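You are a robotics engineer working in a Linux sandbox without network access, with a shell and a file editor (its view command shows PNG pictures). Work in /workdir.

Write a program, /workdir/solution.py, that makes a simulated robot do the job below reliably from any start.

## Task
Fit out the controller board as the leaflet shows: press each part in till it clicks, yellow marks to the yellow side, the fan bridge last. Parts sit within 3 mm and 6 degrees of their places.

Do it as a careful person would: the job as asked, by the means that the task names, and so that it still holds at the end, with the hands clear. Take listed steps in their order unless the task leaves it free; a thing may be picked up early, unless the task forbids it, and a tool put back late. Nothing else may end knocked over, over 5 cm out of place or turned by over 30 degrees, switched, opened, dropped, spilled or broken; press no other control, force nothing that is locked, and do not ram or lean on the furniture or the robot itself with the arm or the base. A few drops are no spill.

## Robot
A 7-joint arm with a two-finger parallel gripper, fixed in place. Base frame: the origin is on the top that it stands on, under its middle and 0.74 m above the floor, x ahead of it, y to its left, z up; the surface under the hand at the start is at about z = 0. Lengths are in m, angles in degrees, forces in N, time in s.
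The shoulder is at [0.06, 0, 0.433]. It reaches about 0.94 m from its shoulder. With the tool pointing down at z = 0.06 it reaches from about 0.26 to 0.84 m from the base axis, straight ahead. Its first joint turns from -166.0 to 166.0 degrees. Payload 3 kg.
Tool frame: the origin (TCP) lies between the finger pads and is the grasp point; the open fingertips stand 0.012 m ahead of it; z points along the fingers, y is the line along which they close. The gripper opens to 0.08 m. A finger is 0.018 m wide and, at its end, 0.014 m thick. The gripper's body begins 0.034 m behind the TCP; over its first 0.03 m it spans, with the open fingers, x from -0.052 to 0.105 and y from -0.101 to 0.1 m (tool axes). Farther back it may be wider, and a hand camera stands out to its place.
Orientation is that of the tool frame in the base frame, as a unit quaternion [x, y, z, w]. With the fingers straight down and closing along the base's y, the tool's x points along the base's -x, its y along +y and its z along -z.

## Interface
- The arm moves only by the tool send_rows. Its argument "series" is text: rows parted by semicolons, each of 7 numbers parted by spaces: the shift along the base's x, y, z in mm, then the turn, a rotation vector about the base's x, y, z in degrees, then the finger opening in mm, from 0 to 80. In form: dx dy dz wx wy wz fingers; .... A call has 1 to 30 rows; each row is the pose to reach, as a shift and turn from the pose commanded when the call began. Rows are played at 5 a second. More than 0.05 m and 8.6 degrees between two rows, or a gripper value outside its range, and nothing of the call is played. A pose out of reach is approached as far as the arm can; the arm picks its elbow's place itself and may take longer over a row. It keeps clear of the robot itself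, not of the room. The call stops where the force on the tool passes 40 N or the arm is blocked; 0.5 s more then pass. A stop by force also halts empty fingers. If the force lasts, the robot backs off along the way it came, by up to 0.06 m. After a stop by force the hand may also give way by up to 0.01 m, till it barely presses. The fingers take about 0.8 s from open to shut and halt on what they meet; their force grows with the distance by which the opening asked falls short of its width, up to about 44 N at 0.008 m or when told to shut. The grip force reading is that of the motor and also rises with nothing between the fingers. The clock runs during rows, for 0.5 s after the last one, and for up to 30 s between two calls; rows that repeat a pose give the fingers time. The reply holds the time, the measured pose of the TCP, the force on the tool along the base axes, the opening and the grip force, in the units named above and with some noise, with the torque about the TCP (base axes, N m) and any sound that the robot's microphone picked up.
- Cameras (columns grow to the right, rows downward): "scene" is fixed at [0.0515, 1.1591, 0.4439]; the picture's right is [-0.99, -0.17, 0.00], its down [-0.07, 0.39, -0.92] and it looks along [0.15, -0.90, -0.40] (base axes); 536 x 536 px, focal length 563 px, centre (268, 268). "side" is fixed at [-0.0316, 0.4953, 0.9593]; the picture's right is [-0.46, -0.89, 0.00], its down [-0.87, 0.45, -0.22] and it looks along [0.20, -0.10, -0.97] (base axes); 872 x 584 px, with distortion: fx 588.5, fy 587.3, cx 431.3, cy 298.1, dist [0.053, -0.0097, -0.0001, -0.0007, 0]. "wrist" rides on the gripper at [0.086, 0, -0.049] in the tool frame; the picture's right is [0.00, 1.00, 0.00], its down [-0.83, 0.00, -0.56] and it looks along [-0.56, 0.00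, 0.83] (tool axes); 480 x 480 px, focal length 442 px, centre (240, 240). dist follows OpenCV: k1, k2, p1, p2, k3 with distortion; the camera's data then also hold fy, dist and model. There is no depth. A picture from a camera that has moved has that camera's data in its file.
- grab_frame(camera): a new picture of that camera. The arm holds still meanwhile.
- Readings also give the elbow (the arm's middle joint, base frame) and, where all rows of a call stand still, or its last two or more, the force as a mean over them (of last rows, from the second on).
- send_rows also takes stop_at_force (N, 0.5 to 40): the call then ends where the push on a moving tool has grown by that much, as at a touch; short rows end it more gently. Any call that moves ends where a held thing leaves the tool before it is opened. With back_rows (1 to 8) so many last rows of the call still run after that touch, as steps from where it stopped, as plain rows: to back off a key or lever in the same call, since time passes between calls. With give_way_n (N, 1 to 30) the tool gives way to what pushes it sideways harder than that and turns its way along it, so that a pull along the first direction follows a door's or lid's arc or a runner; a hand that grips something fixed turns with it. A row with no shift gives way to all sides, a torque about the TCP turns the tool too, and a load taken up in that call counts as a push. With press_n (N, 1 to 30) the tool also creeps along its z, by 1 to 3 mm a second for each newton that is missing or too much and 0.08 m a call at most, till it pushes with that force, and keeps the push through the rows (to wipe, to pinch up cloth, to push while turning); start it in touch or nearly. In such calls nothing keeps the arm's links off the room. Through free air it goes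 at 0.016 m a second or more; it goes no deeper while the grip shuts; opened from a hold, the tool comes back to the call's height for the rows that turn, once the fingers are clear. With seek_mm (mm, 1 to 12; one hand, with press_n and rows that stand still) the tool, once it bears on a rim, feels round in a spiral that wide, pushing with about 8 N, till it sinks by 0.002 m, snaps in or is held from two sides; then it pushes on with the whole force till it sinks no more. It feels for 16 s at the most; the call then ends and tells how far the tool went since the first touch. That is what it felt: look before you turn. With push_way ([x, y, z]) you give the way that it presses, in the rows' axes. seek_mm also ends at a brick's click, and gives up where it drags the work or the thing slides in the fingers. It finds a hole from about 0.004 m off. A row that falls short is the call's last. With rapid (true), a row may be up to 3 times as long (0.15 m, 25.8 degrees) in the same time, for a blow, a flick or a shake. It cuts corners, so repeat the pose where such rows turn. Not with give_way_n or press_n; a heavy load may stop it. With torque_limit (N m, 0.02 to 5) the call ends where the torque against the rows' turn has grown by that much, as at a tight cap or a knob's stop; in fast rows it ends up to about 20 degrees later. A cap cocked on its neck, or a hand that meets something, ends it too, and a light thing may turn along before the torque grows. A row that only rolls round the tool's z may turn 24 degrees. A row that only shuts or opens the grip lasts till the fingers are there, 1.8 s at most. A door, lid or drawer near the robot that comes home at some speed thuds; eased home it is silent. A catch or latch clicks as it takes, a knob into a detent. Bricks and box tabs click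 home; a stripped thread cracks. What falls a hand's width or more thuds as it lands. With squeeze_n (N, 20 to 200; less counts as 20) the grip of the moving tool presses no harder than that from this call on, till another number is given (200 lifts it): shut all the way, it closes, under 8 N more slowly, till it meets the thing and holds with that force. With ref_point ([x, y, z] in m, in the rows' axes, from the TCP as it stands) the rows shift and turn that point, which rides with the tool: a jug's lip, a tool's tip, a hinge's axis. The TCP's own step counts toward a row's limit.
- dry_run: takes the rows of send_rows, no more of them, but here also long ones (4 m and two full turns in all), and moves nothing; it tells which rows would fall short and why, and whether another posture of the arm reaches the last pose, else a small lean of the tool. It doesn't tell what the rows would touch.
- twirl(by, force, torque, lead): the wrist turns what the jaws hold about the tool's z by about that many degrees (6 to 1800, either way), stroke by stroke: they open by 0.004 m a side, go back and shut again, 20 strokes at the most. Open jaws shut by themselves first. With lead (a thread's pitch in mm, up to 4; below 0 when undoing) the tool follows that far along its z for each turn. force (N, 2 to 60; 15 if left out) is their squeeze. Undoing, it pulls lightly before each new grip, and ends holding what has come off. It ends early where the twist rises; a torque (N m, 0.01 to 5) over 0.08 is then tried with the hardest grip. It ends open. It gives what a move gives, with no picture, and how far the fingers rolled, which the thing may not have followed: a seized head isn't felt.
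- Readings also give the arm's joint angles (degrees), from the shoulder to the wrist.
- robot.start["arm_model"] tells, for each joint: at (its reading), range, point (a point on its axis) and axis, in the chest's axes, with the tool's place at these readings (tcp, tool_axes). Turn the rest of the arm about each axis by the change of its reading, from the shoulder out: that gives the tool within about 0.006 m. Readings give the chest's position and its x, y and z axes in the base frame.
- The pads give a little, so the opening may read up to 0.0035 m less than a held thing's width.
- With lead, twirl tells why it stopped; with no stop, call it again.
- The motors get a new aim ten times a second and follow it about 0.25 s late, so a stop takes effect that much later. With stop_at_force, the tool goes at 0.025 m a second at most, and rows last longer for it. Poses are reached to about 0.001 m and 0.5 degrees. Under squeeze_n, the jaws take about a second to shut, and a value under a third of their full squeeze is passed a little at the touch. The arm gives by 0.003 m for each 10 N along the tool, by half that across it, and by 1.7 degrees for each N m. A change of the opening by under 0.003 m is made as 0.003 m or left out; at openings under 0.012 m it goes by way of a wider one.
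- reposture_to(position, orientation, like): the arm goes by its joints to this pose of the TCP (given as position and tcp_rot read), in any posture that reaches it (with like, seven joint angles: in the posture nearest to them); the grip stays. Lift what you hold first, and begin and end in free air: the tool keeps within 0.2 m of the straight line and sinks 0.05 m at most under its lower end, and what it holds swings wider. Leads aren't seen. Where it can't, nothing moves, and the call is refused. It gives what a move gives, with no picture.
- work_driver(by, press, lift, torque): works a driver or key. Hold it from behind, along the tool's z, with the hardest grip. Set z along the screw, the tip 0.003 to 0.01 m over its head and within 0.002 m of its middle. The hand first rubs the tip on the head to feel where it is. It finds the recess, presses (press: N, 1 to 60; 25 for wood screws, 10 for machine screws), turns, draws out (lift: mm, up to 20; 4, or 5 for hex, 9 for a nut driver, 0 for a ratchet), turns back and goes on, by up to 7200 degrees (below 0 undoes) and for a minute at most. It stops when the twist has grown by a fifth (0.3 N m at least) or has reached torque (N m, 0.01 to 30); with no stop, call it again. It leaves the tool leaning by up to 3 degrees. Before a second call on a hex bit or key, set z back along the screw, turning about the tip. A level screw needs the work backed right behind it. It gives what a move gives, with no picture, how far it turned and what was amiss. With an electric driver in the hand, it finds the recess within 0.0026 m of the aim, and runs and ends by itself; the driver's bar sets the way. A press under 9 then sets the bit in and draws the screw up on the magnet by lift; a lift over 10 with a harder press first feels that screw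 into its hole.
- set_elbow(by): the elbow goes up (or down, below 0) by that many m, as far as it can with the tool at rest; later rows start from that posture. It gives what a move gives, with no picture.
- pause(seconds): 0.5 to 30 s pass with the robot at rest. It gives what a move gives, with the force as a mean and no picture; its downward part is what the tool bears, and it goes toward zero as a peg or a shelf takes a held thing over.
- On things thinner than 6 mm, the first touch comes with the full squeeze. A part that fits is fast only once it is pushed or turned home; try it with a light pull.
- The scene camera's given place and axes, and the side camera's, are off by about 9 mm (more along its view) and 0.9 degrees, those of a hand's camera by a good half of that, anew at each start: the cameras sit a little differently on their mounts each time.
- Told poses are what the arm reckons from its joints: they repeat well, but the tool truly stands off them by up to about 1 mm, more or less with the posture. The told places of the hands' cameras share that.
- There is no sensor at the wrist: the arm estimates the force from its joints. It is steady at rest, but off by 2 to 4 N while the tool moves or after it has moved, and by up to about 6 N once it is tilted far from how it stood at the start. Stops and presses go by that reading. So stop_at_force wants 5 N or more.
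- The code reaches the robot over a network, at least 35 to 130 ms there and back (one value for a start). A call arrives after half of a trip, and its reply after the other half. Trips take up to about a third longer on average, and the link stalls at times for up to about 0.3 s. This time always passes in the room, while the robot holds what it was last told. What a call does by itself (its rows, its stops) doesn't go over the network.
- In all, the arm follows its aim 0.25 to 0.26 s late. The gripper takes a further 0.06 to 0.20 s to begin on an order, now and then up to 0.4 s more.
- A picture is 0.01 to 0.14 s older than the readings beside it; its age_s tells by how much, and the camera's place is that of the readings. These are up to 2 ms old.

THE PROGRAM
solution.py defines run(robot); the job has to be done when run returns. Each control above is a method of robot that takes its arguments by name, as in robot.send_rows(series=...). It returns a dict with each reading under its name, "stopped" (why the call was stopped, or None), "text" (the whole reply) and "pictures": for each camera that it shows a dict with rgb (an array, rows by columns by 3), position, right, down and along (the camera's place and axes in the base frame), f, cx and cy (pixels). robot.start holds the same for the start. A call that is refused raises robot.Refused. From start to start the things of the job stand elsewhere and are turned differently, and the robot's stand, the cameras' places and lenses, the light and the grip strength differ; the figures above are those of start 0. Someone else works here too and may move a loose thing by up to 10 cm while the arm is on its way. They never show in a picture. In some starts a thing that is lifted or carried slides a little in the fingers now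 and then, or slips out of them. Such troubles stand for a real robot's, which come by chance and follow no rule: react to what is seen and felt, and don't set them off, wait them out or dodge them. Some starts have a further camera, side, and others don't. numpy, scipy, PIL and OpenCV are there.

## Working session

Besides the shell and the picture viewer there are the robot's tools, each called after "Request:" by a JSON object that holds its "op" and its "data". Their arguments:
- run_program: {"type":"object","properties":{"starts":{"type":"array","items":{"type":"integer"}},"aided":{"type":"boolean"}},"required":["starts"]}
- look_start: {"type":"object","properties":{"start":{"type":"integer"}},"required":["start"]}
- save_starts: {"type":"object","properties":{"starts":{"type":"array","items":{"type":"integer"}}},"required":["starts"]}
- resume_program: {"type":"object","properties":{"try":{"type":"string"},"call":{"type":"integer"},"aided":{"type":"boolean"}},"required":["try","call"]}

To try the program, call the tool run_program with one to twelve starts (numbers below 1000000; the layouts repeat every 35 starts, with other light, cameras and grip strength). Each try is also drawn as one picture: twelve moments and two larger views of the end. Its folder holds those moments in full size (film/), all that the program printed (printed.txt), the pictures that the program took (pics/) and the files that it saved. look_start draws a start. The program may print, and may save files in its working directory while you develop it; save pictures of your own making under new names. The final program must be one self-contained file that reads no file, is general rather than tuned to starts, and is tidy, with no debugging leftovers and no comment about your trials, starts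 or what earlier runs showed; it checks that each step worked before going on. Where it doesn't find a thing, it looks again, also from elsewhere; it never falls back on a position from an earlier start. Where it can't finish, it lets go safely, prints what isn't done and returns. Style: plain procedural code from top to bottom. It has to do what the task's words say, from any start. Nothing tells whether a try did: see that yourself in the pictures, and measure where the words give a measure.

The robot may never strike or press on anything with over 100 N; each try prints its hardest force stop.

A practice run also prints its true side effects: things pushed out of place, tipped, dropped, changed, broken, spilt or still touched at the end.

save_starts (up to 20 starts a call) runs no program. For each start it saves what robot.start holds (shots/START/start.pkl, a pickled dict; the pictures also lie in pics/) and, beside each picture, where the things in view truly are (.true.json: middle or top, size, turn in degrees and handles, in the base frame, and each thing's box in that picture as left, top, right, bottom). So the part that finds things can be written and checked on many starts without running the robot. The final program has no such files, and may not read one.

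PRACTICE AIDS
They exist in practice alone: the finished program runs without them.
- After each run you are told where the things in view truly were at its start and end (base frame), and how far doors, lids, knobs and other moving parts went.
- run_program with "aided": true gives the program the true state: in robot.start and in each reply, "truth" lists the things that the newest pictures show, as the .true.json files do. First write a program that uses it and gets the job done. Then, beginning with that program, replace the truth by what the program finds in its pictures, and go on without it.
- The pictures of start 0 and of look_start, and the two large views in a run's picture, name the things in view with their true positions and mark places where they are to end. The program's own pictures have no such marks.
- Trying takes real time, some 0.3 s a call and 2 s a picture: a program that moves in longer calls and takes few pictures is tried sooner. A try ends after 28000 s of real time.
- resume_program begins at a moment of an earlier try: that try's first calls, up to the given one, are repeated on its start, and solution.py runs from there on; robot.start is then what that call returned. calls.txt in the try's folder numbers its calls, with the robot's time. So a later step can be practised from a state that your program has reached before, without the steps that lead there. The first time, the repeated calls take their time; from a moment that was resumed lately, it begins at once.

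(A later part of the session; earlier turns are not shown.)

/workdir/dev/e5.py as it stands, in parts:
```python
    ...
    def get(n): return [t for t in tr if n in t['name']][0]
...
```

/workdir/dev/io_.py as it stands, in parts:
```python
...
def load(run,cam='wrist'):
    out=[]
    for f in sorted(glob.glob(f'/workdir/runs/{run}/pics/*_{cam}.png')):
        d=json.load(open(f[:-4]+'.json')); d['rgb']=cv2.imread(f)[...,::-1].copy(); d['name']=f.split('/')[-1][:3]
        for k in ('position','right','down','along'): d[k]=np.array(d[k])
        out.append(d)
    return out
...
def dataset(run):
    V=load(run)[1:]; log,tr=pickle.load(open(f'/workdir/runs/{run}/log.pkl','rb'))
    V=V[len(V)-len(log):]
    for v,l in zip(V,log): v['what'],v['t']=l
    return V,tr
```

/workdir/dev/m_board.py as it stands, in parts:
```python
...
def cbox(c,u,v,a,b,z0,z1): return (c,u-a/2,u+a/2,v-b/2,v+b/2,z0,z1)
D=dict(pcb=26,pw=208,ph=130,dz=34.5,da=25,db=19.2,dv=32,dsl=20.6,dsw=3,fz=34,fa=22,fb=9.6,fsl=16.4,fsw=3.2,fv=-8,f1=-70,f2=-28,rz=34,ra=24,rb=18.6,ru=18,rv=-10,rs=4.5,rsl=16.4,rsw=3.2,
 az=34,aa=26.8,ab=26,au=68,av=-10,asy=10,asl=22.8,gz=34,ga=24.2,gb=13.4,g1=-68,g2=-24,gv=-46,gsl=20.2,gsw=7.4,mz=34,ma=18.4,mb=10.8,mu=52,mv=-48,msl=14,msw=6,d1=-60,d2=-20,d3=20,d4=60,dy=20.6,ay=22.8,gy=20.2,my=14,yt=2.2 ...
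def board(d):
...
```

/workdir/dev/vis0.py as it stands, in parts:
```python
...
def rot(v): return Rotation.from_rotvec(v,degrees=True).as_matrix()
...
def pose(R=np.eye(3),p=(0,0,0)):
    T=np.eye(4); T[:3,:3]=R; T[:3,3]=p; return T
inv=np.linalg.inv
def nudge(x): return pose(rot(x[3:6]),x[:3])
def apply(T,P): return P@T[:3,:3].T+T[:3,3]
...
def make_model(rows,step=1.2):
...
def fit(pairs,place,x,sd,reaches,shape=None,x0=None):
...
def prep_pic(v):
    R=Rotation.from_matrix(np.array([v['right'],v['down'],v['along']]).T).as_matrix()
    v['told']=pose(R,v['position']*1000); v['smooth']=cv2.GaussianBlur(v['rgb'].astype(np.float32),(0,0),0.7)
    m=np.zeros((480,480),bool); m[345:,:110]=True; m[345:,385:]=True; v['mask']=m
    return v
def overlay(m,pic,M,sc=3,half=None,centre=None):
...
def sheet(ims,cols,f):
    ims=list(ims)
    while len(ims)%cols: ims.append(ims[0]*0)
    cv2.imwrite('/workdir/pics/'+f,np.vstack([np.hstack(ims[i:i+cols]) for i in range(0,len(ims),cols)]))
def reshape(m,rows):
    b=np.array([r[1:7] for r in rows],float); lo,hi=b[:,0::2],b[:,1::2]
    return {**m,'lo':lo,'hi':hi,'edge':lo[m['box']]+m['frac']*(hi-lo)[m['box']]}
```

View /workdir/pics/a.png

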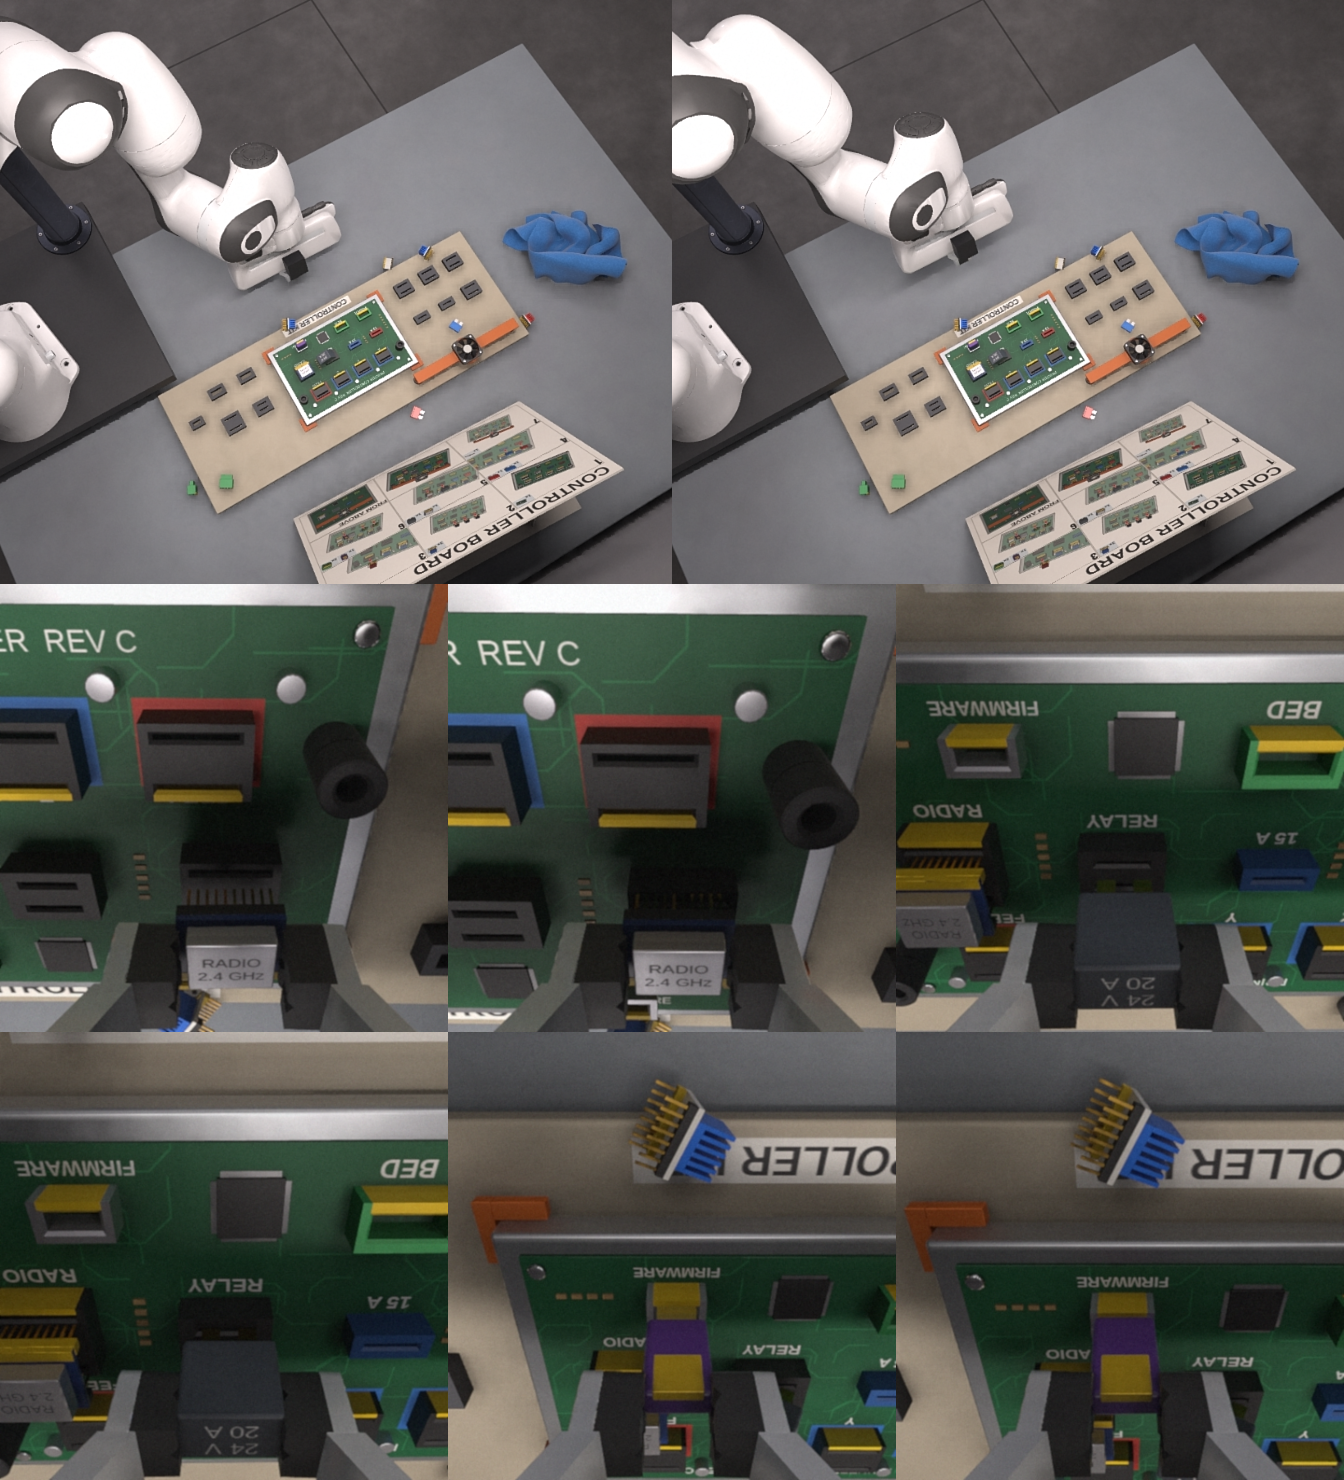

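```bash
cd /workdir/dev; cat > m2.py <<'E'
from m_board import *
import m_board
D.update(pcb=25.6,pw=204,ph=126,dz=34.6,fz=34.6,rz=34.6,az=34.6,gz=34.6,mz=34.6,fb=9,fsw=3,ra=25,rb=18,rsw=3,aa=27,ab=25.6,asy=9.5,asl=22.6,ga=24,gb=13,gsl=20,gsw=7.6,ma=18.2,mb=10.4,msw=6.2,yt=2.4,dy=20.8)
H=dict(hz=22,kz=12,da=30,db=24,dl=20.6,dw=3,fa=27,fb=14,fl=16.4,fw=3,ra=30,rb=23,rl=16.4,rw=3,aa=32,ab=30,al=22.6,aw=3,ga=29,gb=18,gl=20,gw=7.6,ma=23,mb=15,ml=14,mw=6.2,u1=-265,u2=-215,u3=-165,u4=155,u5=210,u6=262,v1=-55,v2=5,v3=-25)
def holders(d):
    g=type('o',(),d); r=[]
    def h(u,v,a,b,l,w,ys):
        r.append(cbox('grey',u,v,a,b,g.kz,g.hz))
        for y in ys: r.append(cbox('hole',u,v+y,l,w,g.hz-.1,g.hz+.02))
    for u,v in ((g.u1,g.v1),(g.u2,g.v1),(g.u3,g.v1),(g.u1,g.v2)): h(u,v,g.da,g.db,g.dl,g.dw,(-6.35,6.35))
    for u in (g.u2,g.u3): h(u,g.v2,g.fa,g.fb,g.fl,g.fw,(0,))
    h(g.u4,g.v2,g.ra,g.rb,g.rl,g.rw,(-4.5,4.5)); h(g.u5,g.v2,g.aa,g.ab,g.al,g.aw,(-9.5,9.5))
    for u in (g.u4,g.u5): h(u,g.v1,g.ga,g.gb,g.gl,g.gw,(0,))
    h(g.u6,g.v3,g.ma,g.mb,g.ml,g.mw,(0,))
    return r
if __name__=='__main__':
  cal={}
  for run in ('010_start0','010_start29','010_start3'):
    VV,tr=dataset(run); V=[prep_pic(v) for v in VV if v['what']=='board']; n=len(V)
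    cb=[t for t in tr if t['name']=='controller board'][0]; B0=pose(rot([0,0,cb['yaw']]),np.array(cb['centre'])*[1000,1000,0])
    place=lambda x:[inv(v['told']@nudge(x[:6]))@B0@nudge(x[6:12]) for v in V]
    m=make_model(board(D),2.0); sd=[5,5,5,1,1,1,1,1,0.5,.1,.1,.3]; best=None
    rng=np.random.default_rng(0)
    for k in range(30):
        x=np.r_[rng.normal(size=3)*4,np.zeros(9)]; x,q,_=fit([(m,v) for v in V],place,x,sd,[8,6,4,3,2,1.5],x0=np.zeros(12))
        if best is None or q>best[1]: best=x,q
        if q>0.2: break
    x,q,s=fit([(m,v) for v in V],place,best[0],sd,[2,1.5,1,1],x0=np.zeros(12)); print(run,k,x,round(q,2),s)
    V2=[prep_pic(v) for v in VV if v['what']=='holder']; V=V+V2; keys=list(H); x=np.r_[x,[H[k] for k in keys]]; x0=x.copy(); x0[:12]=0
    def shape(x,ms):
        rows=holders(dict(zip(keys,x[12:]))); mh=make_model(rows,2.0) if ms is True else reshape(ms[-1],rows); return [m]*n+[mh]*len(V2)
    x,q,s=fit([(m,v) for v in V],place,x,sd+[1,0.01]+[0.7]*(len(keys)-2),[4,3,2,2,1.5,1,1],shape,x0); print(x[:12],q)
    print({k:round(float(a),1) for k,a in zip(keys,x[12:])}); cal[run]=(x[:6],B0@nudge(x[6:12]))
    if run=='010_start29':
        ms=shape(x,True); M=place(x); sheet([overlay(ms[k],V[k],M[k],1.5) for k in (4,5,6,7)],2,'a.png')
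  pickle.dump(cal,open('cal.pkl','wb'))
E
time python3 m2.py
```

```text
010_start0 6 [-1.52  4.39 -6.84 -0.47  0.15 -0.65 -0.46 -0.19  1.54  0.14  0.07  0.38] 0.27 [0.23 0.24 0.19 0.05 0.07 0.11 0.05 0.04 0.17 0.05 0.04 0.13]
[-3.57  4.73 -7.   -0.11  0.28 -0.23  0.63  0.74  0.5   0.02 -0.01 -0.02] 0.35706143492905285
{'hz': 21.9, 'kz': 12.0, 'da': 29.9, 'db': 24.1, 'dl': 20.6, 'dw': 2.7, 'fa': 26.8, 'fb': 14.1, 'fl': 16.4, 'fw': 2.6, 'ra': 29.9, 'rb': 22.9, 'rl': 16.3, 'rw': 2.5, 'aa': 32.0, 'ab': 30.6, 'al': 22.4, 'aw': 2.6, 'ga': 29.0, 'gb': 18.0, 'gl': 19.7, 'gw': 7.4, 'ma': 22.9, 'mb': 15.6, 'ml': 14.1, 'mw': 6.2, 'u1': -265.1, 'u2': -214.5, 'u3': -165.2, 'u4': 155.1, 'u5': 210.0, 'u6': 261.9, 'v1': -54.9, 'v2': 4.9, 'v3': -25.1}
010_start29 0 [ 3.42 -0.17 -4.26  0.21 -0.55  0.49  0.04 -1.05 -0.16 -0.19 -0.17 -0.32] 0.21 [0.21 0.2  0.18 0.04 0.06 0.09 0.05 0.04 0.16 0.05 0.04 0.11]
[ 3.7  -0.99 -4.73  0.   -0.56  0.46  0.23 -1.09 -0.02 -0.09 -0.15 -0.17] 0.21874760656962997
{'hz': 21.5, 'kz': 12.0, 'da': 29.9, 'db': 23.8, 'dl': 20.7, 'dw': 2.3, 'fa': 27.0, 'fb': 13.7, 'fl': 16.4, 'fw': 2.7, 'ra': 29.0, 'rb': 22.5, 'rl': 16.2, 'rw': 2.5, 'aa': 31.8, 'ab': 29.8, 'al': 22.5, 'aw': 2.6, 'ga': 28.2, 'gb': 17.5, 'gl': 19.8, 'gw': 7.5, 'ma': 23.4, 'mb': 14.9, 'ml': 14.0, 'mw': 6.4, 'u1': -265.1, 'u2': -216.1, 'u3': -164.5, 'u4': 155.4, 'u5': 208.9, 'u6': 260.9, 'v1': -53.4, 'v2': 4.9, 'v3': -24.3}
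010_start3 0 [ 0.59 -0.09  1.15  0.08 -0.29 -0.17 -0.46  0.68 -0.36 -0.04  0.12 -0.1 ] 0.36 [0.14 0.15 0.11 0.03 0.05 0.07 0.03 0.03 0.11 0.04 0.03 0.08]
[ 0.26  0.57  0.75  0.21 -0.19 -0.22 -0.36  0.67 -0.01 -0.04  0.05 -0.01] 0.3354549874351371
{'hz': 21.7, 'kz': 12.0, 'da': 30.6, 'db': 24.2, 'dl': 20.6, 'dw': 2.4, 'fa': 27.0, 'fb': 14.0, 'fl': 16.4, 'fw': 2.9, 'ra': 30.1, 'rb': 22.9, 'rl': 16.3, 'rw': 2.8, 'aa': 32.0, 'ab': 30.4, 'al': 22.5, 'aw': 2.5, 'ga': 29.1, 'gb': 18.1, 'gl': 20.0, 'gw': 7.2, 'ma': 23.3, 'mb': 15.3, 'ml': 14.0, 'mw': 6.3, 'u1': -265.1, 'u2': -214.6, 'u3': -165.7, 'u4': 154.7, 'u5': 209.7, 'u6': 261.8, 'v1': -55.0, 'v2': 4.9, 'v3': -24.9}
real	0m18.956s
user	0m19.740s
sys	0m0.347s
```

View /workdir/pics/a.png

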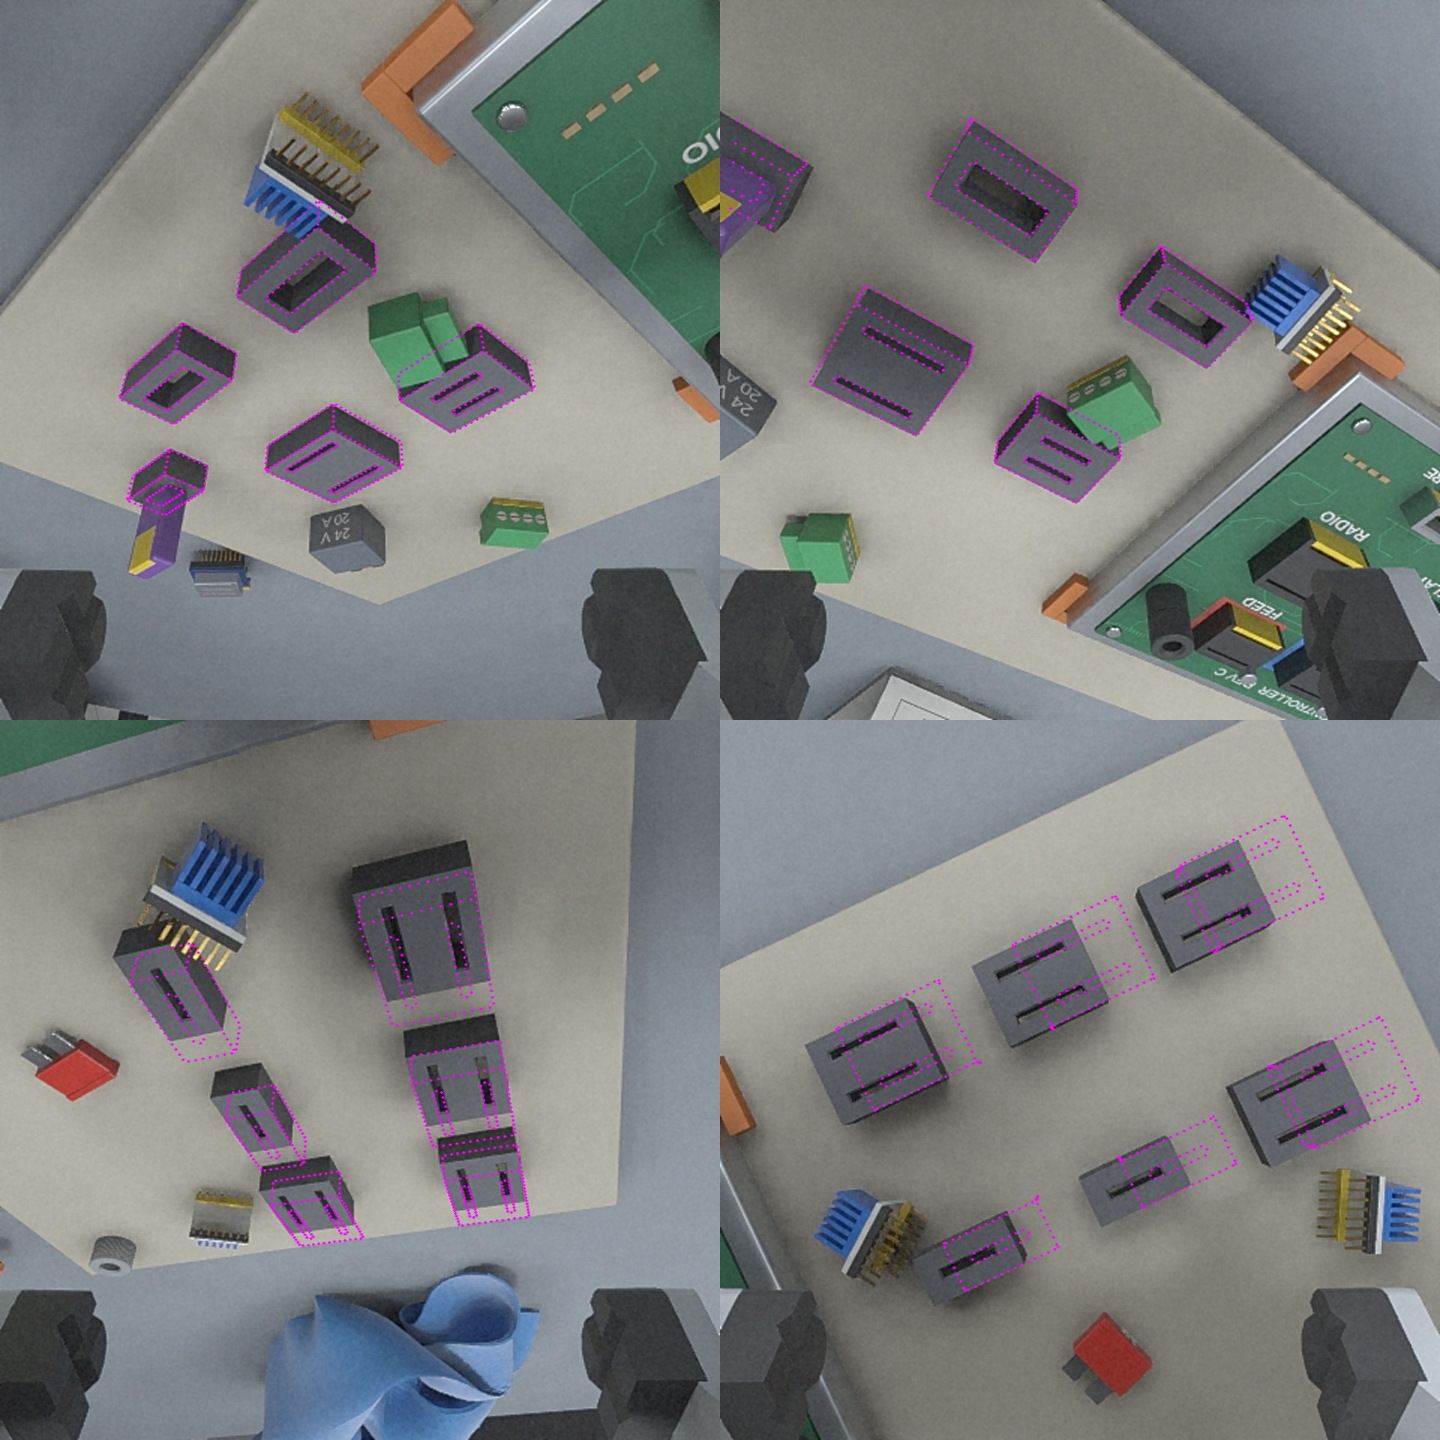

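```bash
cd /workdir/dev; cat > t1.py <<'E'
import json,glob,numpy as np
from vis0 import rot
for n in range(35):
    tr={}
    for f in glob.glob(f'../shots/{n}/pics/*.true.json'):
        for t in json.load(open(f))['things']:
            if 'size' in t: tr[t['name'],tuple(t['centre'])]=t
    tr=list(tr.values()); cb=[t for t in tr if t['name']=='controller board']
    if not cb: print(n,'none'); continue
    cb=cb[0]; B=rot([0,0,cb['yaw']]); f=lambda t:np.round(B.T@(np.array(t['centre'])-[*cb['centre'][:2],0])*1000).astype(int).tolist()
    print(n,cb['centre'][:2],cb['yaw'],[(t['name'].split()[-1][:3],*f(t)[:2]) for t in tr if t['name'] in('controller kit board','orange fan bridge') or (t['tilt']<2 and abs(t['foot_top_z'][0]-0.015)<0.0015)],[t['size'][:2] for t in tr if 'kit' in t['name']])
E
python3 t1.py
```

```text
0 [0.24, 0.37] -90.0 [('sti', 262, -25), ('bri', -185, 94), ('boa', 0, 10)] [[0.6, 0.22]]
1 [0.467, 0.269] -135.0 [('sti', 262, -25), ('bri', -185, 94), ('boa', 0, 10)] [[0.6, 0.22]]
2 [0.24, 0.47] -90.0 [('rel', 155, 5), ('sti', 262, -25), ('bri', -185, 94), ('boa', 0, 10)] [[0.6, 0.22]]
3 [0.502, 0.163] -135.0 [('rel', 182, 13), ('plu', 210, -54), ('sti', 262, -25), ('bri', -185, 94), ('boa', 1, 11)] [[0.6, 0.22]]
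4 none
5 [0.467, 0.269] -135.0 [('sti', 262, -25), ('bri', -185, 94), ('boa', 0, 10)] [[0.6, 0.22]]
6 [0.52, -0.09] -180.0 [('fus', -205, 5), ('rel', 155, 5), ('sti', 262, -25), ('bri', -185, 94)] []
7 [0.198, -0.396] 135.0 [('fus', -205, 4), ('rel', 155, 5), ('sti', 262, -25), ('bri', -185, 93), ('boa', 0, 10)] [[0.6, 0.22]]
8 [0.19, 0.52] -90.0 [('sti', 262, -25), ('bri', -185, 94), ('boa', 0, 10)] [[0.6, 0.22]]
9 [0.431, 0.163] -135.0 [('sti', 262, -25), ('bri', -185, 95), ('boa', 1, 11)] [[0.6, 0.22]]
10 [0.431, 0.233] -135.0 [('sti', 262, -25), ('bri', -186, 94), ('boa', 0, 10)] [[0.6, 0.22]]
11 none
12 none
13 [0.24, 0.47] -90.0 [('sti', 262, -25), ('bri', -185, 94), ('boa', 0, 10)] [[0.6, 0.22]]
14 [0.24, 0.47] -90.0 [('sti', 262, -25), ('bri', -185, 94), ('boa', 0, 10)] [[0.6, 0.22]]
15 [0.24, 0.47] -90.0 [('sti', 262, -25), ('bri', -185, 94), ('boa', 0, 10)] [[0.6, 0.22]]
16 none
17 [0.24, 0.47] -90.0 [('sti', 262, -25), ('bri', -185, 94), ('boa', 0, 10)] [[0.6, 0.22]]
18 [0.502, 0.163] -135.0 [('fus', -205, 6), ('plu', 155, -54), ('sti', 262, -25), ('bri', -33, 120), ('boa', 0, 10)] [[0.6, 0.22]]
19 [0.24, 0.47] -90.0 [('fus', -155, 5), ('mod', 210, 5), ('sti', 262, -25), ('bri', -185, 94), ('boa', 0, 10)] [[0.6, 0.22]]
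20 [0.19, 0.42] -90.0 [('mod', 210, 5), ('sti', 262, -25), ('bri', -185, 94), ('boa', 0, 10)] [[0.6, 0.22]]
21 [0.42, -0.19] 180.0 [('sti', 262, -25), ('bri', -185, 94), ('boa', 0, 10)] [[0.6, 0.22]]
22 [0.502, 0.163] -135.0 [('sti', 262, -25), ('bri', -185, 94), ('boa', 1, 11)] [[0.6, 0.22]]
23 [0.537, 0.198] -135.0 [('plu', 155, -54), ('sti', 262, -25), ('bri', -185, 95), ('boa', 0, 10)] [[0.6, 0.22]]
24 [0.467, 0.127] -135.0 [('sti', 262, -25), ('bri', -185, 94), ('boa', 0, 10)] [[0.6, 0.22]]
25 [0.42, -0.24] -180.0 [('sti', 262, -25), ('bri', -185, 94), ('boa', 0, 10)] [[0.6, 0.22]]
26 none
27 [0.24, 0.47] -90.0 [('sti', 262, -25), ('bri', -185, 94), ('boa', 0, 10)] [[0.6, 0.22]]
28 [0.19, 0.52] -90.0 [('sti', 262, -25), ('bri', -185, 94), ('boa', 0, 10)] [[0.6, 0.22]]
29 [0.304, -0.431] 135.0 [('sti', 262, -25), ('bri', -186, 166), ('boa', 0, 10)] [[0.6, 0.22]]
30 [0.502, 0.233] -135.0 [('sti', 262, -25), ('bri', -185, 93), ('boa', 0, 10)] [[0.6, 0.22]]
31 [0.502, 0.233] -135.0 [('fus', -206, 5), ('sti', 262, -25), ('bri', -185, 93)] []
32 none
33 [0.19, 0.52] -90.0 [('dri', -155, -55), ('sti', 262, -25), ('bri', -185, 94), ('boa', 0, 10)] [[0.6, 0.22]]
34 [0.502, 0.233] -135.0 [('sti', 262, -25), ('bri', -185, 93), ('boa', 0, 10)] [[0.6, 0.22]]
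```

```bash
cd /workdir/dev; sed -i 's/u1=-265,u2=-215,u3=-165/u1=-255,u2=-205,u3=-155/' m2.py; python3 m2.py | cut -c1-420; cat > m3.py <<'E'
from vis0 import *
from io_ import dataset
import pickle,sys
def bx(c,x,y,z0,z1,cx=0,cy=0): return (c,cx-x/2,cx+x/2,cy-y/2,cy+y/2,z0,z1)
P0=dict(
 driver=dict(L=20.3,W=15.2,h=2.5,p=4.1,pin=6,sx=13,sy=11.5,sb=7,top=16,fin=1.2,ys=2.3,scy=0,pw=0.7,hw=2.5),
 fuse=dict(L=19,W=5,top=13,cap=11.2,cl=19.3,cw=5.4,bl=5.2,bx=4.65,bt=0.7,pin=6.5),
 relay=dict(L=23,W=16,top=22,bl=5.2,bx=4.65,by=4.5,bt=0.8,pin=7),
 radio=dict(L=25,W=22,h=2.5,p=4.1,pin=6,sx=19,sy=15,top=10,ys=3,scy=1,scx=0,pw=0.7,hw=2.5,hl=23),
 plug=dict(L=21,W=13,top=14,tl=18,tw=6,pin=7,ys=2.5,yl=20,ty=0),
 memory=dict(L=17,W=8,top=27,tl=12,tw=4.5,pin=8,ys=3,yl=12,yz=17))
def part(k,d):
    g=type('o',(),d)
    if k=='driver':
        return [bx('white',g.L,g.W,g.h,g.p),bx('yellow',g.L,g.hw,0,g.h,0,-6.35),bx('black',g.L,g.hw,0,g.h,0,6.35),bx('yellow',g.L+.2,g.ys,g.h,g.p+.2,0,-g.W/2+g.ys/2-.1),bx('body',g.sx,g.sy,g.p,g.sb,0,g.scy)]+\
          [bx('body',g.fin,g.sy,g.sb,g.top,(i/5-.5)*(g.sx-g.fin),g.scy) for i in range(6)]+[bx('gold',g.pw,g.pw,-g.pin,0,(i-3.5)*2.54,y) for i in range(8) for y in (-6.35,6.35)]
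    if k=='fuse': return [bx('body',g.L,g.W,0,g.cap),bx('body',g.cl,g.cw,g.cap,g.top)]+[bx('metal',g.bl,g.bt,-g.pin,0,x) for x in (-g.bx,g.bx)]
    if k=='relay': return [bx('slate',g.L,g.W,0,g.top)]+[bx('gold',g.bl,g.bt,-g.pin,0,x,y) for x in (-g.bx,g.bx) for y in (-g.by,g.by)]
    if k=='radio':
        return [bx('navy',g.L,g.W,g.h,g.p),bx('yellow',g.hl,g.hw,0,g.h,0,-9.5),bx('black',g.hl,g.hw,0,g.h,0,9.5),bx('yellow',g.L+.2,g.ys,g.h,g.p+.2,0,-g.W/2+g.ys/2-.1),bx('metal',g.sx,g.sy,g.p,g.top,g.scx,g.scy)]+[bx('gold',g.pw,g.pw,-g.pin,0,(i-4.5)*2.2,y) for i in range(10) for y in (-9.5,9.5)]
    if k=='plug': return [bx('green',g.L,g.W,0,g.top),bx('green',g.tl,g.tw,-g.pin,0,0,g.ty),bx('yellow',g.yl,g.ys,g.top-1,g.top+.3,0,-g.W/2+g.ys/2-.1)]
    if k=='memory': return [bx('purple',g.L,g.W,0,g.top),bx('metal',g.tl,g.tw,-g.pin,0),bx('yellow',g.yl,g.ys,g.yz,g.top+.3,0,-g.W/2+g.ys/2-.2)]
def kind(n): return [k for k in P0 if k in n]
def items():
    cal=pickle.load(open('cal.pkl','rb')); out=[]
    for run in cal:
        V,tr=dataset(run)
        for t in tr:
            vs=[prep_pic(v) for v in V if v['t']==t]
            if not kind(t['name']) or not vs or (run=='010_start0' and 'radio' in t['name']): continue
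            for v in vs: v['cam']=v['told']@nudge(cal[run][0])
            out.append((run,t,kind(t['name'])[0],vs))
    return out
if __name__=='__main__':
    res=[]; ims=[]
    for run,t,k,vs in items():
        m=make_model(part(k,P0[k])); c=(m['lo'].min(0)+m['hi'].max(0))/2; best=(0,)
        cands=[rot([0,0,t['yaw']+a])@rot([t['tilt'],0,0])@rot([0,0,b]) for a in (0,90,180,270) for b in ((0,90,180,270) if t['tilt']>5 else (0,))]
        if t['tilt'] in (62,64,105): cands+=[rot([0,0,a])@rot([t['tilt'],0,0])@rot([0,0,b]) for a in range(0,360,15) for b in (90,270)]
        out=[]
        for R in cands:
            T=pose(R,np.array(t['centre'])*1000)
            f=lambda x,r:fit([(m,v) for v in vs],lambda x:[inv(v['cam'])@T@nudge(x)@pose(p=-c) for v in vs],x,[2,2,2,8,8,8],r)
            try: x,q,_=f(np.zeros(6),[5,4,2.5,1.5])
            except Exception as e: continue
            if q>best[0]: best=(q,T@nudge(x)@pose(p=-c))
        print(run,t['name'],t['yaw'],t['tilt'],round(best[0],2),apply(best[1],c)-np.array(t['centre'])*1000,best[1][2,:3],flush=True); res.append(best[1])
        ims.append(overlay(m,vs[0],inv(vs[0]['cam'])@best[1],1.5,75))
    pickle.dump(res,open('poses.pkl','wb')); sheet(ims,6,'a.png')
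E
time python3 m3.py
```

```text
010_start0 6 [-1.52  4.39 -6.84 -0.47  0.15 -0.65 -0.46 -0.19  1.54  0.14  0.07  0.38] 0.27 [0.23 0.24 0.19 0.05 0.07 0.11 0.05 0.04 0.17 0.05 0.04 0.13]
[-3.54  4.51 -6.79 -0.14  0.27 -0.2   0.65  0.75  0.29  0.03 -0.05 -0.04] 0.40463611294967805
{'hz': 21.7, 'kz': 12.0, 'da': 30.1, 'db': 24.1, 'dl': 20.6, 'dw': 2.5, 'fa': 27.1, 'fb': 14.0, 'fl': 16.4, 'fw': 2.3, 'ra': 30.0, 'rb': 23.1, 'rl': 16.3, 'rw': 2.5, 'aa': 32.0, 'ab': 30.6, 'al': 22.4, 'aw': 2.6, 'ga': 29.0, 'gb': 17.7, 'gl': 19.7, 'gw': 7.8, 'ma': 22.9, 'mb': 15.6, 'ml': 14.1, 'mw': 6.2, 'u1': -254.9, 'u2': -204.8, 'u3': -154.9, 'u4': 155.1, 'u5': 210.0, 'u6': 261.9, 'v1': -55.0, 'v2': 4.9, 'v3': -2
010_start29 0 [ 3.42 -0.17 -4.26  0.21 -0.55  0.49  0.04 -1.05 -0.16 -0.19 -0.17 -0.32] 0.21 [0.21 0.2  0.18 0.04 0.06 0.09 0.05 0.04 0.16 0.05 0.04 0.11]
[ 3.04 -1.16 -4.84 -0.01 -0.35  0.5   0.14 -1.09 -0.13 -0.01 -0.11 -0.15] 0.2461934508130307
{'hz': 21.6, 'kz': 12.0, 'da': 29.4, 'db': 23.7, 'dl': 20.4, 'dw': 2.3, 'fa': 26.5, 'fb': 13.6, 'fl': 16.3, 'fw': 2.7, 'ra': 28.9, 'rb': 22.5, 'rl': 16.3, 'rw': 2.5, 'aa': 31.8, 'ab': 29.8, 'al': 22.6, 'aw': 2.6, 'ga': 28.2, 'gb': 17.5, 'gl': 19.7, 'gw': 7.5, 'ma': 23.4, 'mb': 14.9, 'ml': 14.0, 'mw': 6.3, 'u1': -254.7, 'u2': -205.5, 'u3': -156.6, 'u4': 155.5, 'u5': 209.1, 'u6': 260.9, 'v1': -53.5, 'v2': 4.9, 'v3': -2
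010_start3 0 [ 0.59 -0.09  1.15  0.08 -0.29 -0.17 -0.46  0.68 -0.36 -0.04  0.12 -0.1 ] 0.36 [0.14 0.15 0.11 0.03 0.05 0.07 0.03 0.03 0.11 0.04 0.03 0.08]
[ 0.24  0.89  0.58  0.27 -0.18 -0.2  -0.31  0.65  0.17 -0.04 -0.02 -0.03] 0.37301036901427875
{'hz': 21.6, 'kz': 12.0, 'da': 30.2, 'db': 24.3, 'dl': 20.4, 'dw': 2.4, 'fa': 27.3, 'fb': 14.0, 'fl': 16.4, 'fw': 2.5, 'ra': 30.0, 'rb': 23.1, 'rl': 16.3, 'rw': 2.9, 'aa': 32.0, 'ab': 30.6, 'al': 22.5, 'aw': 2.9, 'ga': 29.1, 'gb': 18.1, 'gl': 20.0, 'gw': 7.2, 'ma': 23.1, 'mb': 15.3, 'ml': 14.0, 'mw': 6.3, 'u1': -255.5, 'u2': -205.4, 'u3': -155.3, 'u4': 154.7, 'u5': 209.6, 'u6': 261.6, 'v1': -54.9, 'v2': 5.0, 'v3': -2
010_start0 blue stepper driver 113.0 103 0.29 [ 0.97  0.34 -0.24] [ 0.01  0.98 -0.21]
010_start0 blue stepper driver -85.0 105 0.23 [ 0.2  -0.84 -0.35] [ 0.97  0.   -0.26]
010_start0 blue stepper driver 40.0 103 0.28 [ 0.18 -0.92 -0.33] [-0.03  0.97 -0.23]
010_start0 red stepper driver 162.0 105 0.22 [ 1.49 -0.26  0.04] [ 0.96 -0.02 -0.28]
010_start0 red blade fuse -80.0 90 0.32 [ 0.7  -0.96 -0.79] [ 0.   -1.   -0.01]
010_start0 blue blade fuse -156.0 90 0.3 [ 0.31 -1.41 -0.58] [ 0.   -1.    0.01]
010_start0 grey relay -41.0 90 0.32 [ 0.45 -1.02 -0.48] [ 0.01  1.   -0.01]
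010_start0 green terminal plug -137.0 90 0.25 [-0.02 -0.44 -1.18] [ 0.02  1.   -0.03]
010_start0 green terminal plug 162.0 90 0.25 [ 0.7  -0.44 -0.68] [-0.01  1.    0.02]
010_start0 purple memory stick -90.0 0 0.19 [-0.06 -0.99  0.35] [ 0.02 -0.02  1.  ]
010_start29 blue stepper driver 172.0 103 0.24 [ 0.01  0.47 -0.22] [-0.02  0.98 -0.22]
010_start29 blue stepper driver 16.0 103 0.2 [ 0.04  0.29 -0.18] [ 0.01  0.97 -0.24]
010_start29 blue stepper driver -130.0 103 0.29 [ 0.04  0.29 -0.07] [-0.01  0.97 -0.24]
010_start29 red stepper driver -46.0 0 0.19 [ 0.43  0.14 -0.1 ] [0.   0.06 1.  ]
010_start29 red blade fuse 64.0 90 0.23 [ 0.93 -0.59 -1.04] [-0.05  1.    0.  ]
010_start29 blue blade fuse -69.0 90 0.27 [-2.43 -0.11 -4.44] [ 0.02  1.   -0.08]
010_start29 grey relay 115.0 90 0.13 [-0.3  -0.05 -0.75] [ 0.05 -1.   -0.04]
010_start29 silver radio module -89.0 0 0.16 [ 0.76  0.39 -0.52] [ 0.01 -0.    1.  ]
010_start29 green terminal plug 78.0 90 0.19 [ 0.34  0.45 -0.62] [-0.02  1.   -0.07]
010_start29 green terminal plug -158.0 90 0.16 [-0.04  0.4  -0.51] [-0.09 -1.   -0.01]
010_start29 purple memory stick 135.0 0 0.14 [ 0.66 -0.22 -0.55] [0.02 0.05 1.  ]
010_start3 blue stepper driver 21.0 62 0.14 [ 0.   -0.3   0.11] [0.03 0.86 0.51]
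010_start3 blue stepper driver -164.0 105 0.23 [ 0.96  0.47 -0.2 ] [-0.97  0.   -0.25]
010_start3 blue stepper driver -135.0 64 0.17 [0.24 0.14 0.57] [-0.9  -0.1   0.43]
010_start3 red stepper driver -162.0 105 0.25 [ 0.35  0.31 -0.46] [-0.97  0.   -0.23]
010_start3 red blade fuse -57.0 90 0.31 [ 0.8   0.09 -0.78] [-0.  1. -0.]
010_start3 blue blade fuse -97.0 90 0.3 [ 0.17 -0.16 -0.56] [-0. -1. -0.]
010_start3 grey relay 36.0 0 0.21 [ 0.86  0.65 -1.25] [0.01 0.01 1.  ]
010_start3 silver radio module -73.0 0 0.24 [ 0.72 -0.27 -0.39] [-0.01 -0.03  1.  ]
010_start3 green terminal plug 77.0 90 0.23 [ 0.79  0.27 -1.08] [-0.02  1.    0.  ]
010_start3 green terminal plug -135.0 0 0.23 [ 0.34 -0.3  -0.72] [0.01 0.01 1.  ]
010_start3 purple memory stick -135.0 0 0.15 [ 0.23 -0.14 -0.24] [0.05 0.02 1.  ]
real	1m39.634s
user	1m37.771s
sys	0m0.829s
```

View /workdir/pics/a.png

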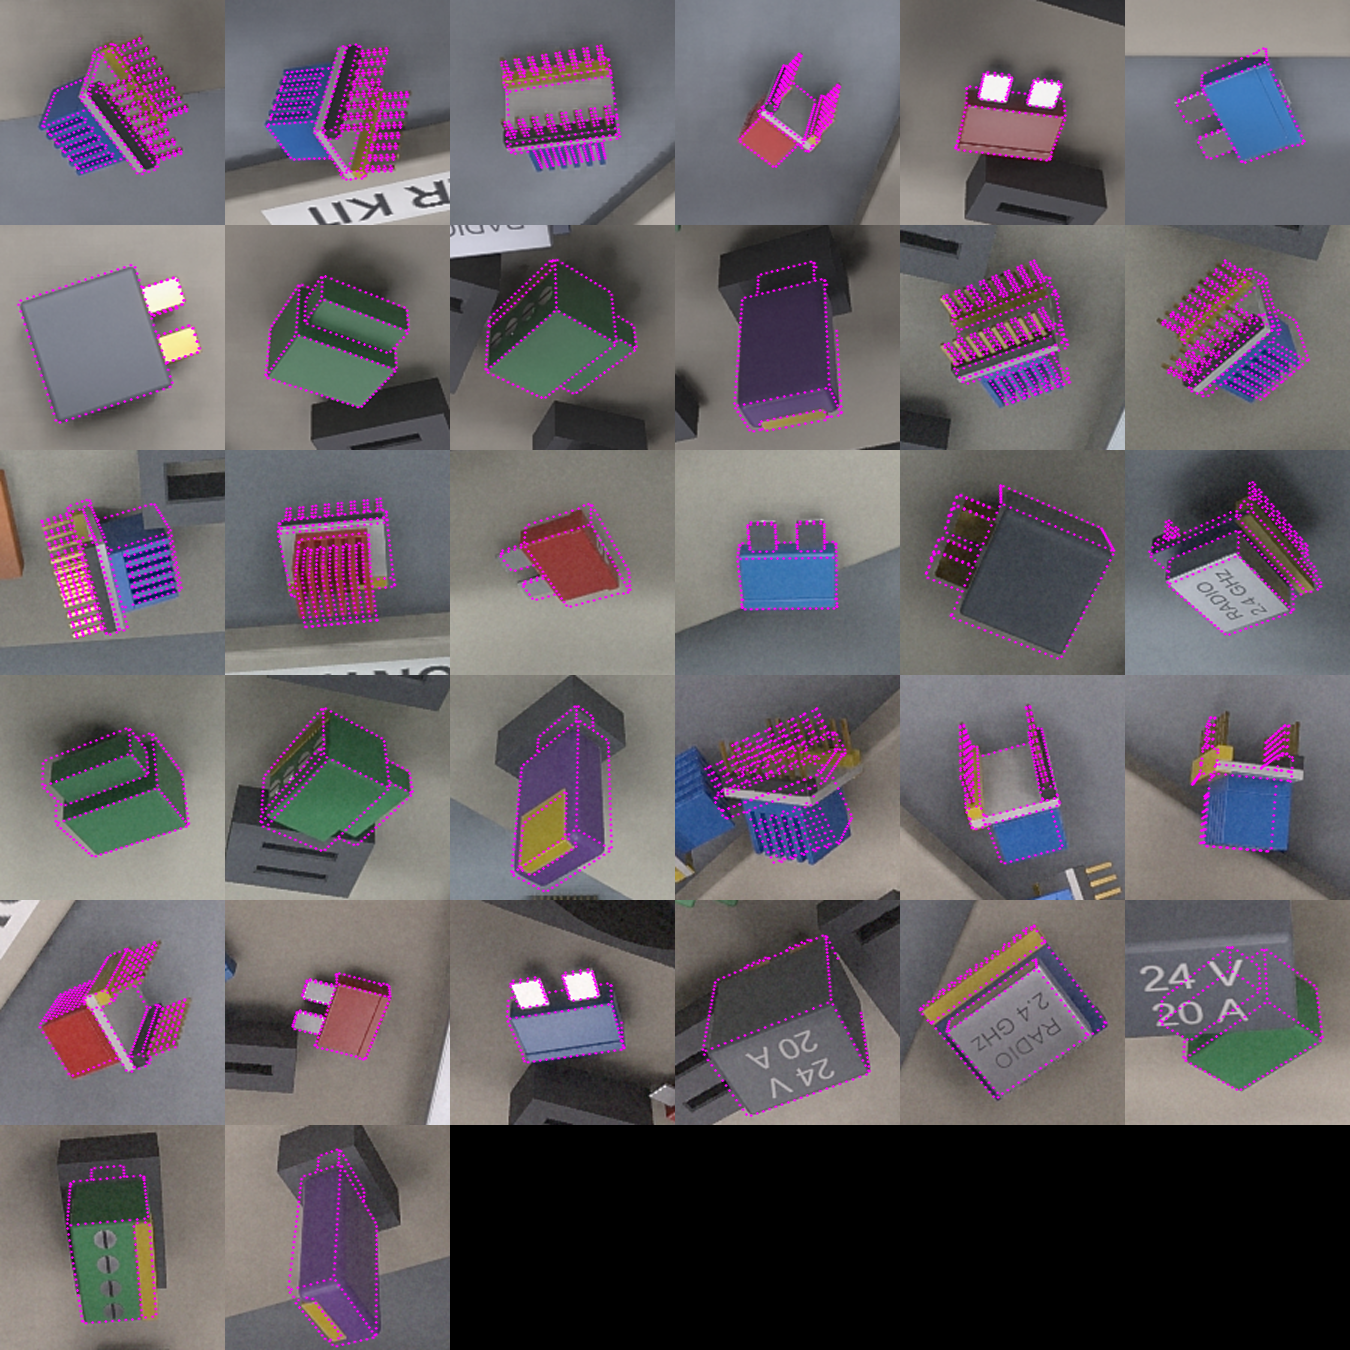

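```bash
cd /workdir/dev; cat > m4.py <<'E'
from m2 import *
cal=pickle.load(open('cal.pkl','rb'))
H.update(db=24.2,dw=2.5,fw=2.5,rw=2.5,ab=30.6,aw=2.5,mb=15.4,ma=23.2)
m=make_model(board(D)+holders(H),2.0)
for run in ('010_start29','010_start0'):
    VV,tr=dataset(run); V=[prep_pic(v) for v in VV if v['what'] in('board','holder','survey')]
    he,B=cal[run]; print({k:V[0][k] for k in V[0] if k not in('rgb','smooth','mask','told')})
    for v in V:
        x,q,s=fit([(m,v)],lambda x:[inv(v['told']@nudge(he)@nudge(x))@B],np.zeros(6),[2,2,2,.5,.5,.5],[4,3,2,1.5,1])
        print(v['name'],v['what'],x,round(q,2),v.get('age_s'),v['position'])
E
python3 m4.py
```

```text
{'position': array([ 0.13, -0.29,  0.34]), 'right': array([ 0.34,  0.94, -0.  ]), 'down': array([ 0.94, -0.34,  0.  ]), 'along': array([ 0., -0., -1.]), 'f': 442.5, 'cx': 240.0, 'cy': 240.0, 'age_s': 0.065, 'name': '002', 'what': 'survey', 't': 220}
002 survey [ 0.05 -0.33  0.27  0.15  0.25  0.22] 0.2 0.065 [ 0.13 -0.29  0.34]
004 survey [-1.27  0.11 -5.6  -0.14  0.46  0.13] 0.35 0.079 [ 0.29 -0.45  0.4 ]
007 survey [-0.99 -0.71 -5.35 -0.23  0.57  0.11] 0.43 0.07 [ 0.44 -0.6   0.4 ]
009 board [-0.73  3.95  2.16  1.01  0.15 -0.14] 0.24 0.075 [ 0.23 -0.46  0.25]
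012 board [ 0.54  0.17 -5.62  0.21  0.1   0.1 ] 0.4 0.085 [ 0.24 -0.32  0.14]
014 board [ 0.29  0.41 -0.31  0.08 -0.11  0.07] 0.21 0.064 [ 0.38 -0.37  0.17]
017 board [ 0.99 -0.19 -0.37  0.   -0.24  0.02] 0.22 0.084 [ 0.43 -0.43  0.14]
019 holder [-2.    0.28 -3.42 -0.    0.4   0.33] 0.32 0.095 [ 0.33 -0.29  0.13]
021 holder [ 0.84  0.63 -6.16  0.38 -0.11 -0.1 ] 0.38 0.067 [ 0.22 -0.2   0.16]
024 holder [ 0.13  0.72 -5.45  0.34  0.13 -0.  ] 0.49 0.076 [ 0.4  -0.44  0.13]
027 holder [ 0.18 -0.74 -6.06  0.22  0.23  0.04] 0.41 0.093 [ 0.46 -0.55  0.19]
{'position': array([0.26, 0.15, 0.34]), 'right': array([0.34, 0.94, 0.  ]), 'down': array([ 0.94, -0.34,  0.  ]), 'along': array([ 0.,  0., -1.]), 'f': 442.5, 'cx': 240.0, 'cy': 240.0, 'age_s': 0.025, 'name': '002', 'what': 'survey', 't': 220}
002 survey [ 0.57 -0.18 -0.55 -0.04 -0.19  0.02] 0.43 0.025 [0.26 0.15 0.34]
006 survey [-0.52  0.4  -0.7   0.    0.05  0.03] 0.45 0.03 [0.26 0.37 0.4 ]
008 survey [-0.6  -0.46 -0.27 -0.09  0.11  0.05] 0.43 0.048 [0.26 0.59 0.4 ]
011 board [ 0.43 -0.07 -0.13 -0.02 -0.08  0.01] 0.45 0.052 [0.32 0.37 0.25]
013 board [-0.1   0.15  0.32 -0.15 -0.04  0.02] 0.47 0.052 [0.26 0.24 0.14]
016 board [-0.03 -0.42  0.26 -0.12  0.05 -0.06] 0.38 0.044 [0.14 0.29 0.14]
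018 board [ 0.19 -0.45  0.22 -0.15 -0.06 -0.04] 0.41 0.051 [0.17 0.43 0.17]
021 holder [-0.13  0.23 -0.83  0.07  0.02  0.03] 0.43 0.029 [0.2  0.29 0.16]
023 holder [ 0.11  0.98 -0.24  0.23 -0.11  0.02] 0.4 0.025 [0.19 0.15 0.18]
026 holder [ 0.09  0.36 -0.22  0.   -0.04 -0.01] 0.5 0.044 [0.19 0.44 0.13]
028 holder [-0.45  0.01 -0.31  0.01  0.11  0.06] 0.52 0.029 [0.27 0.57 0.18]
```

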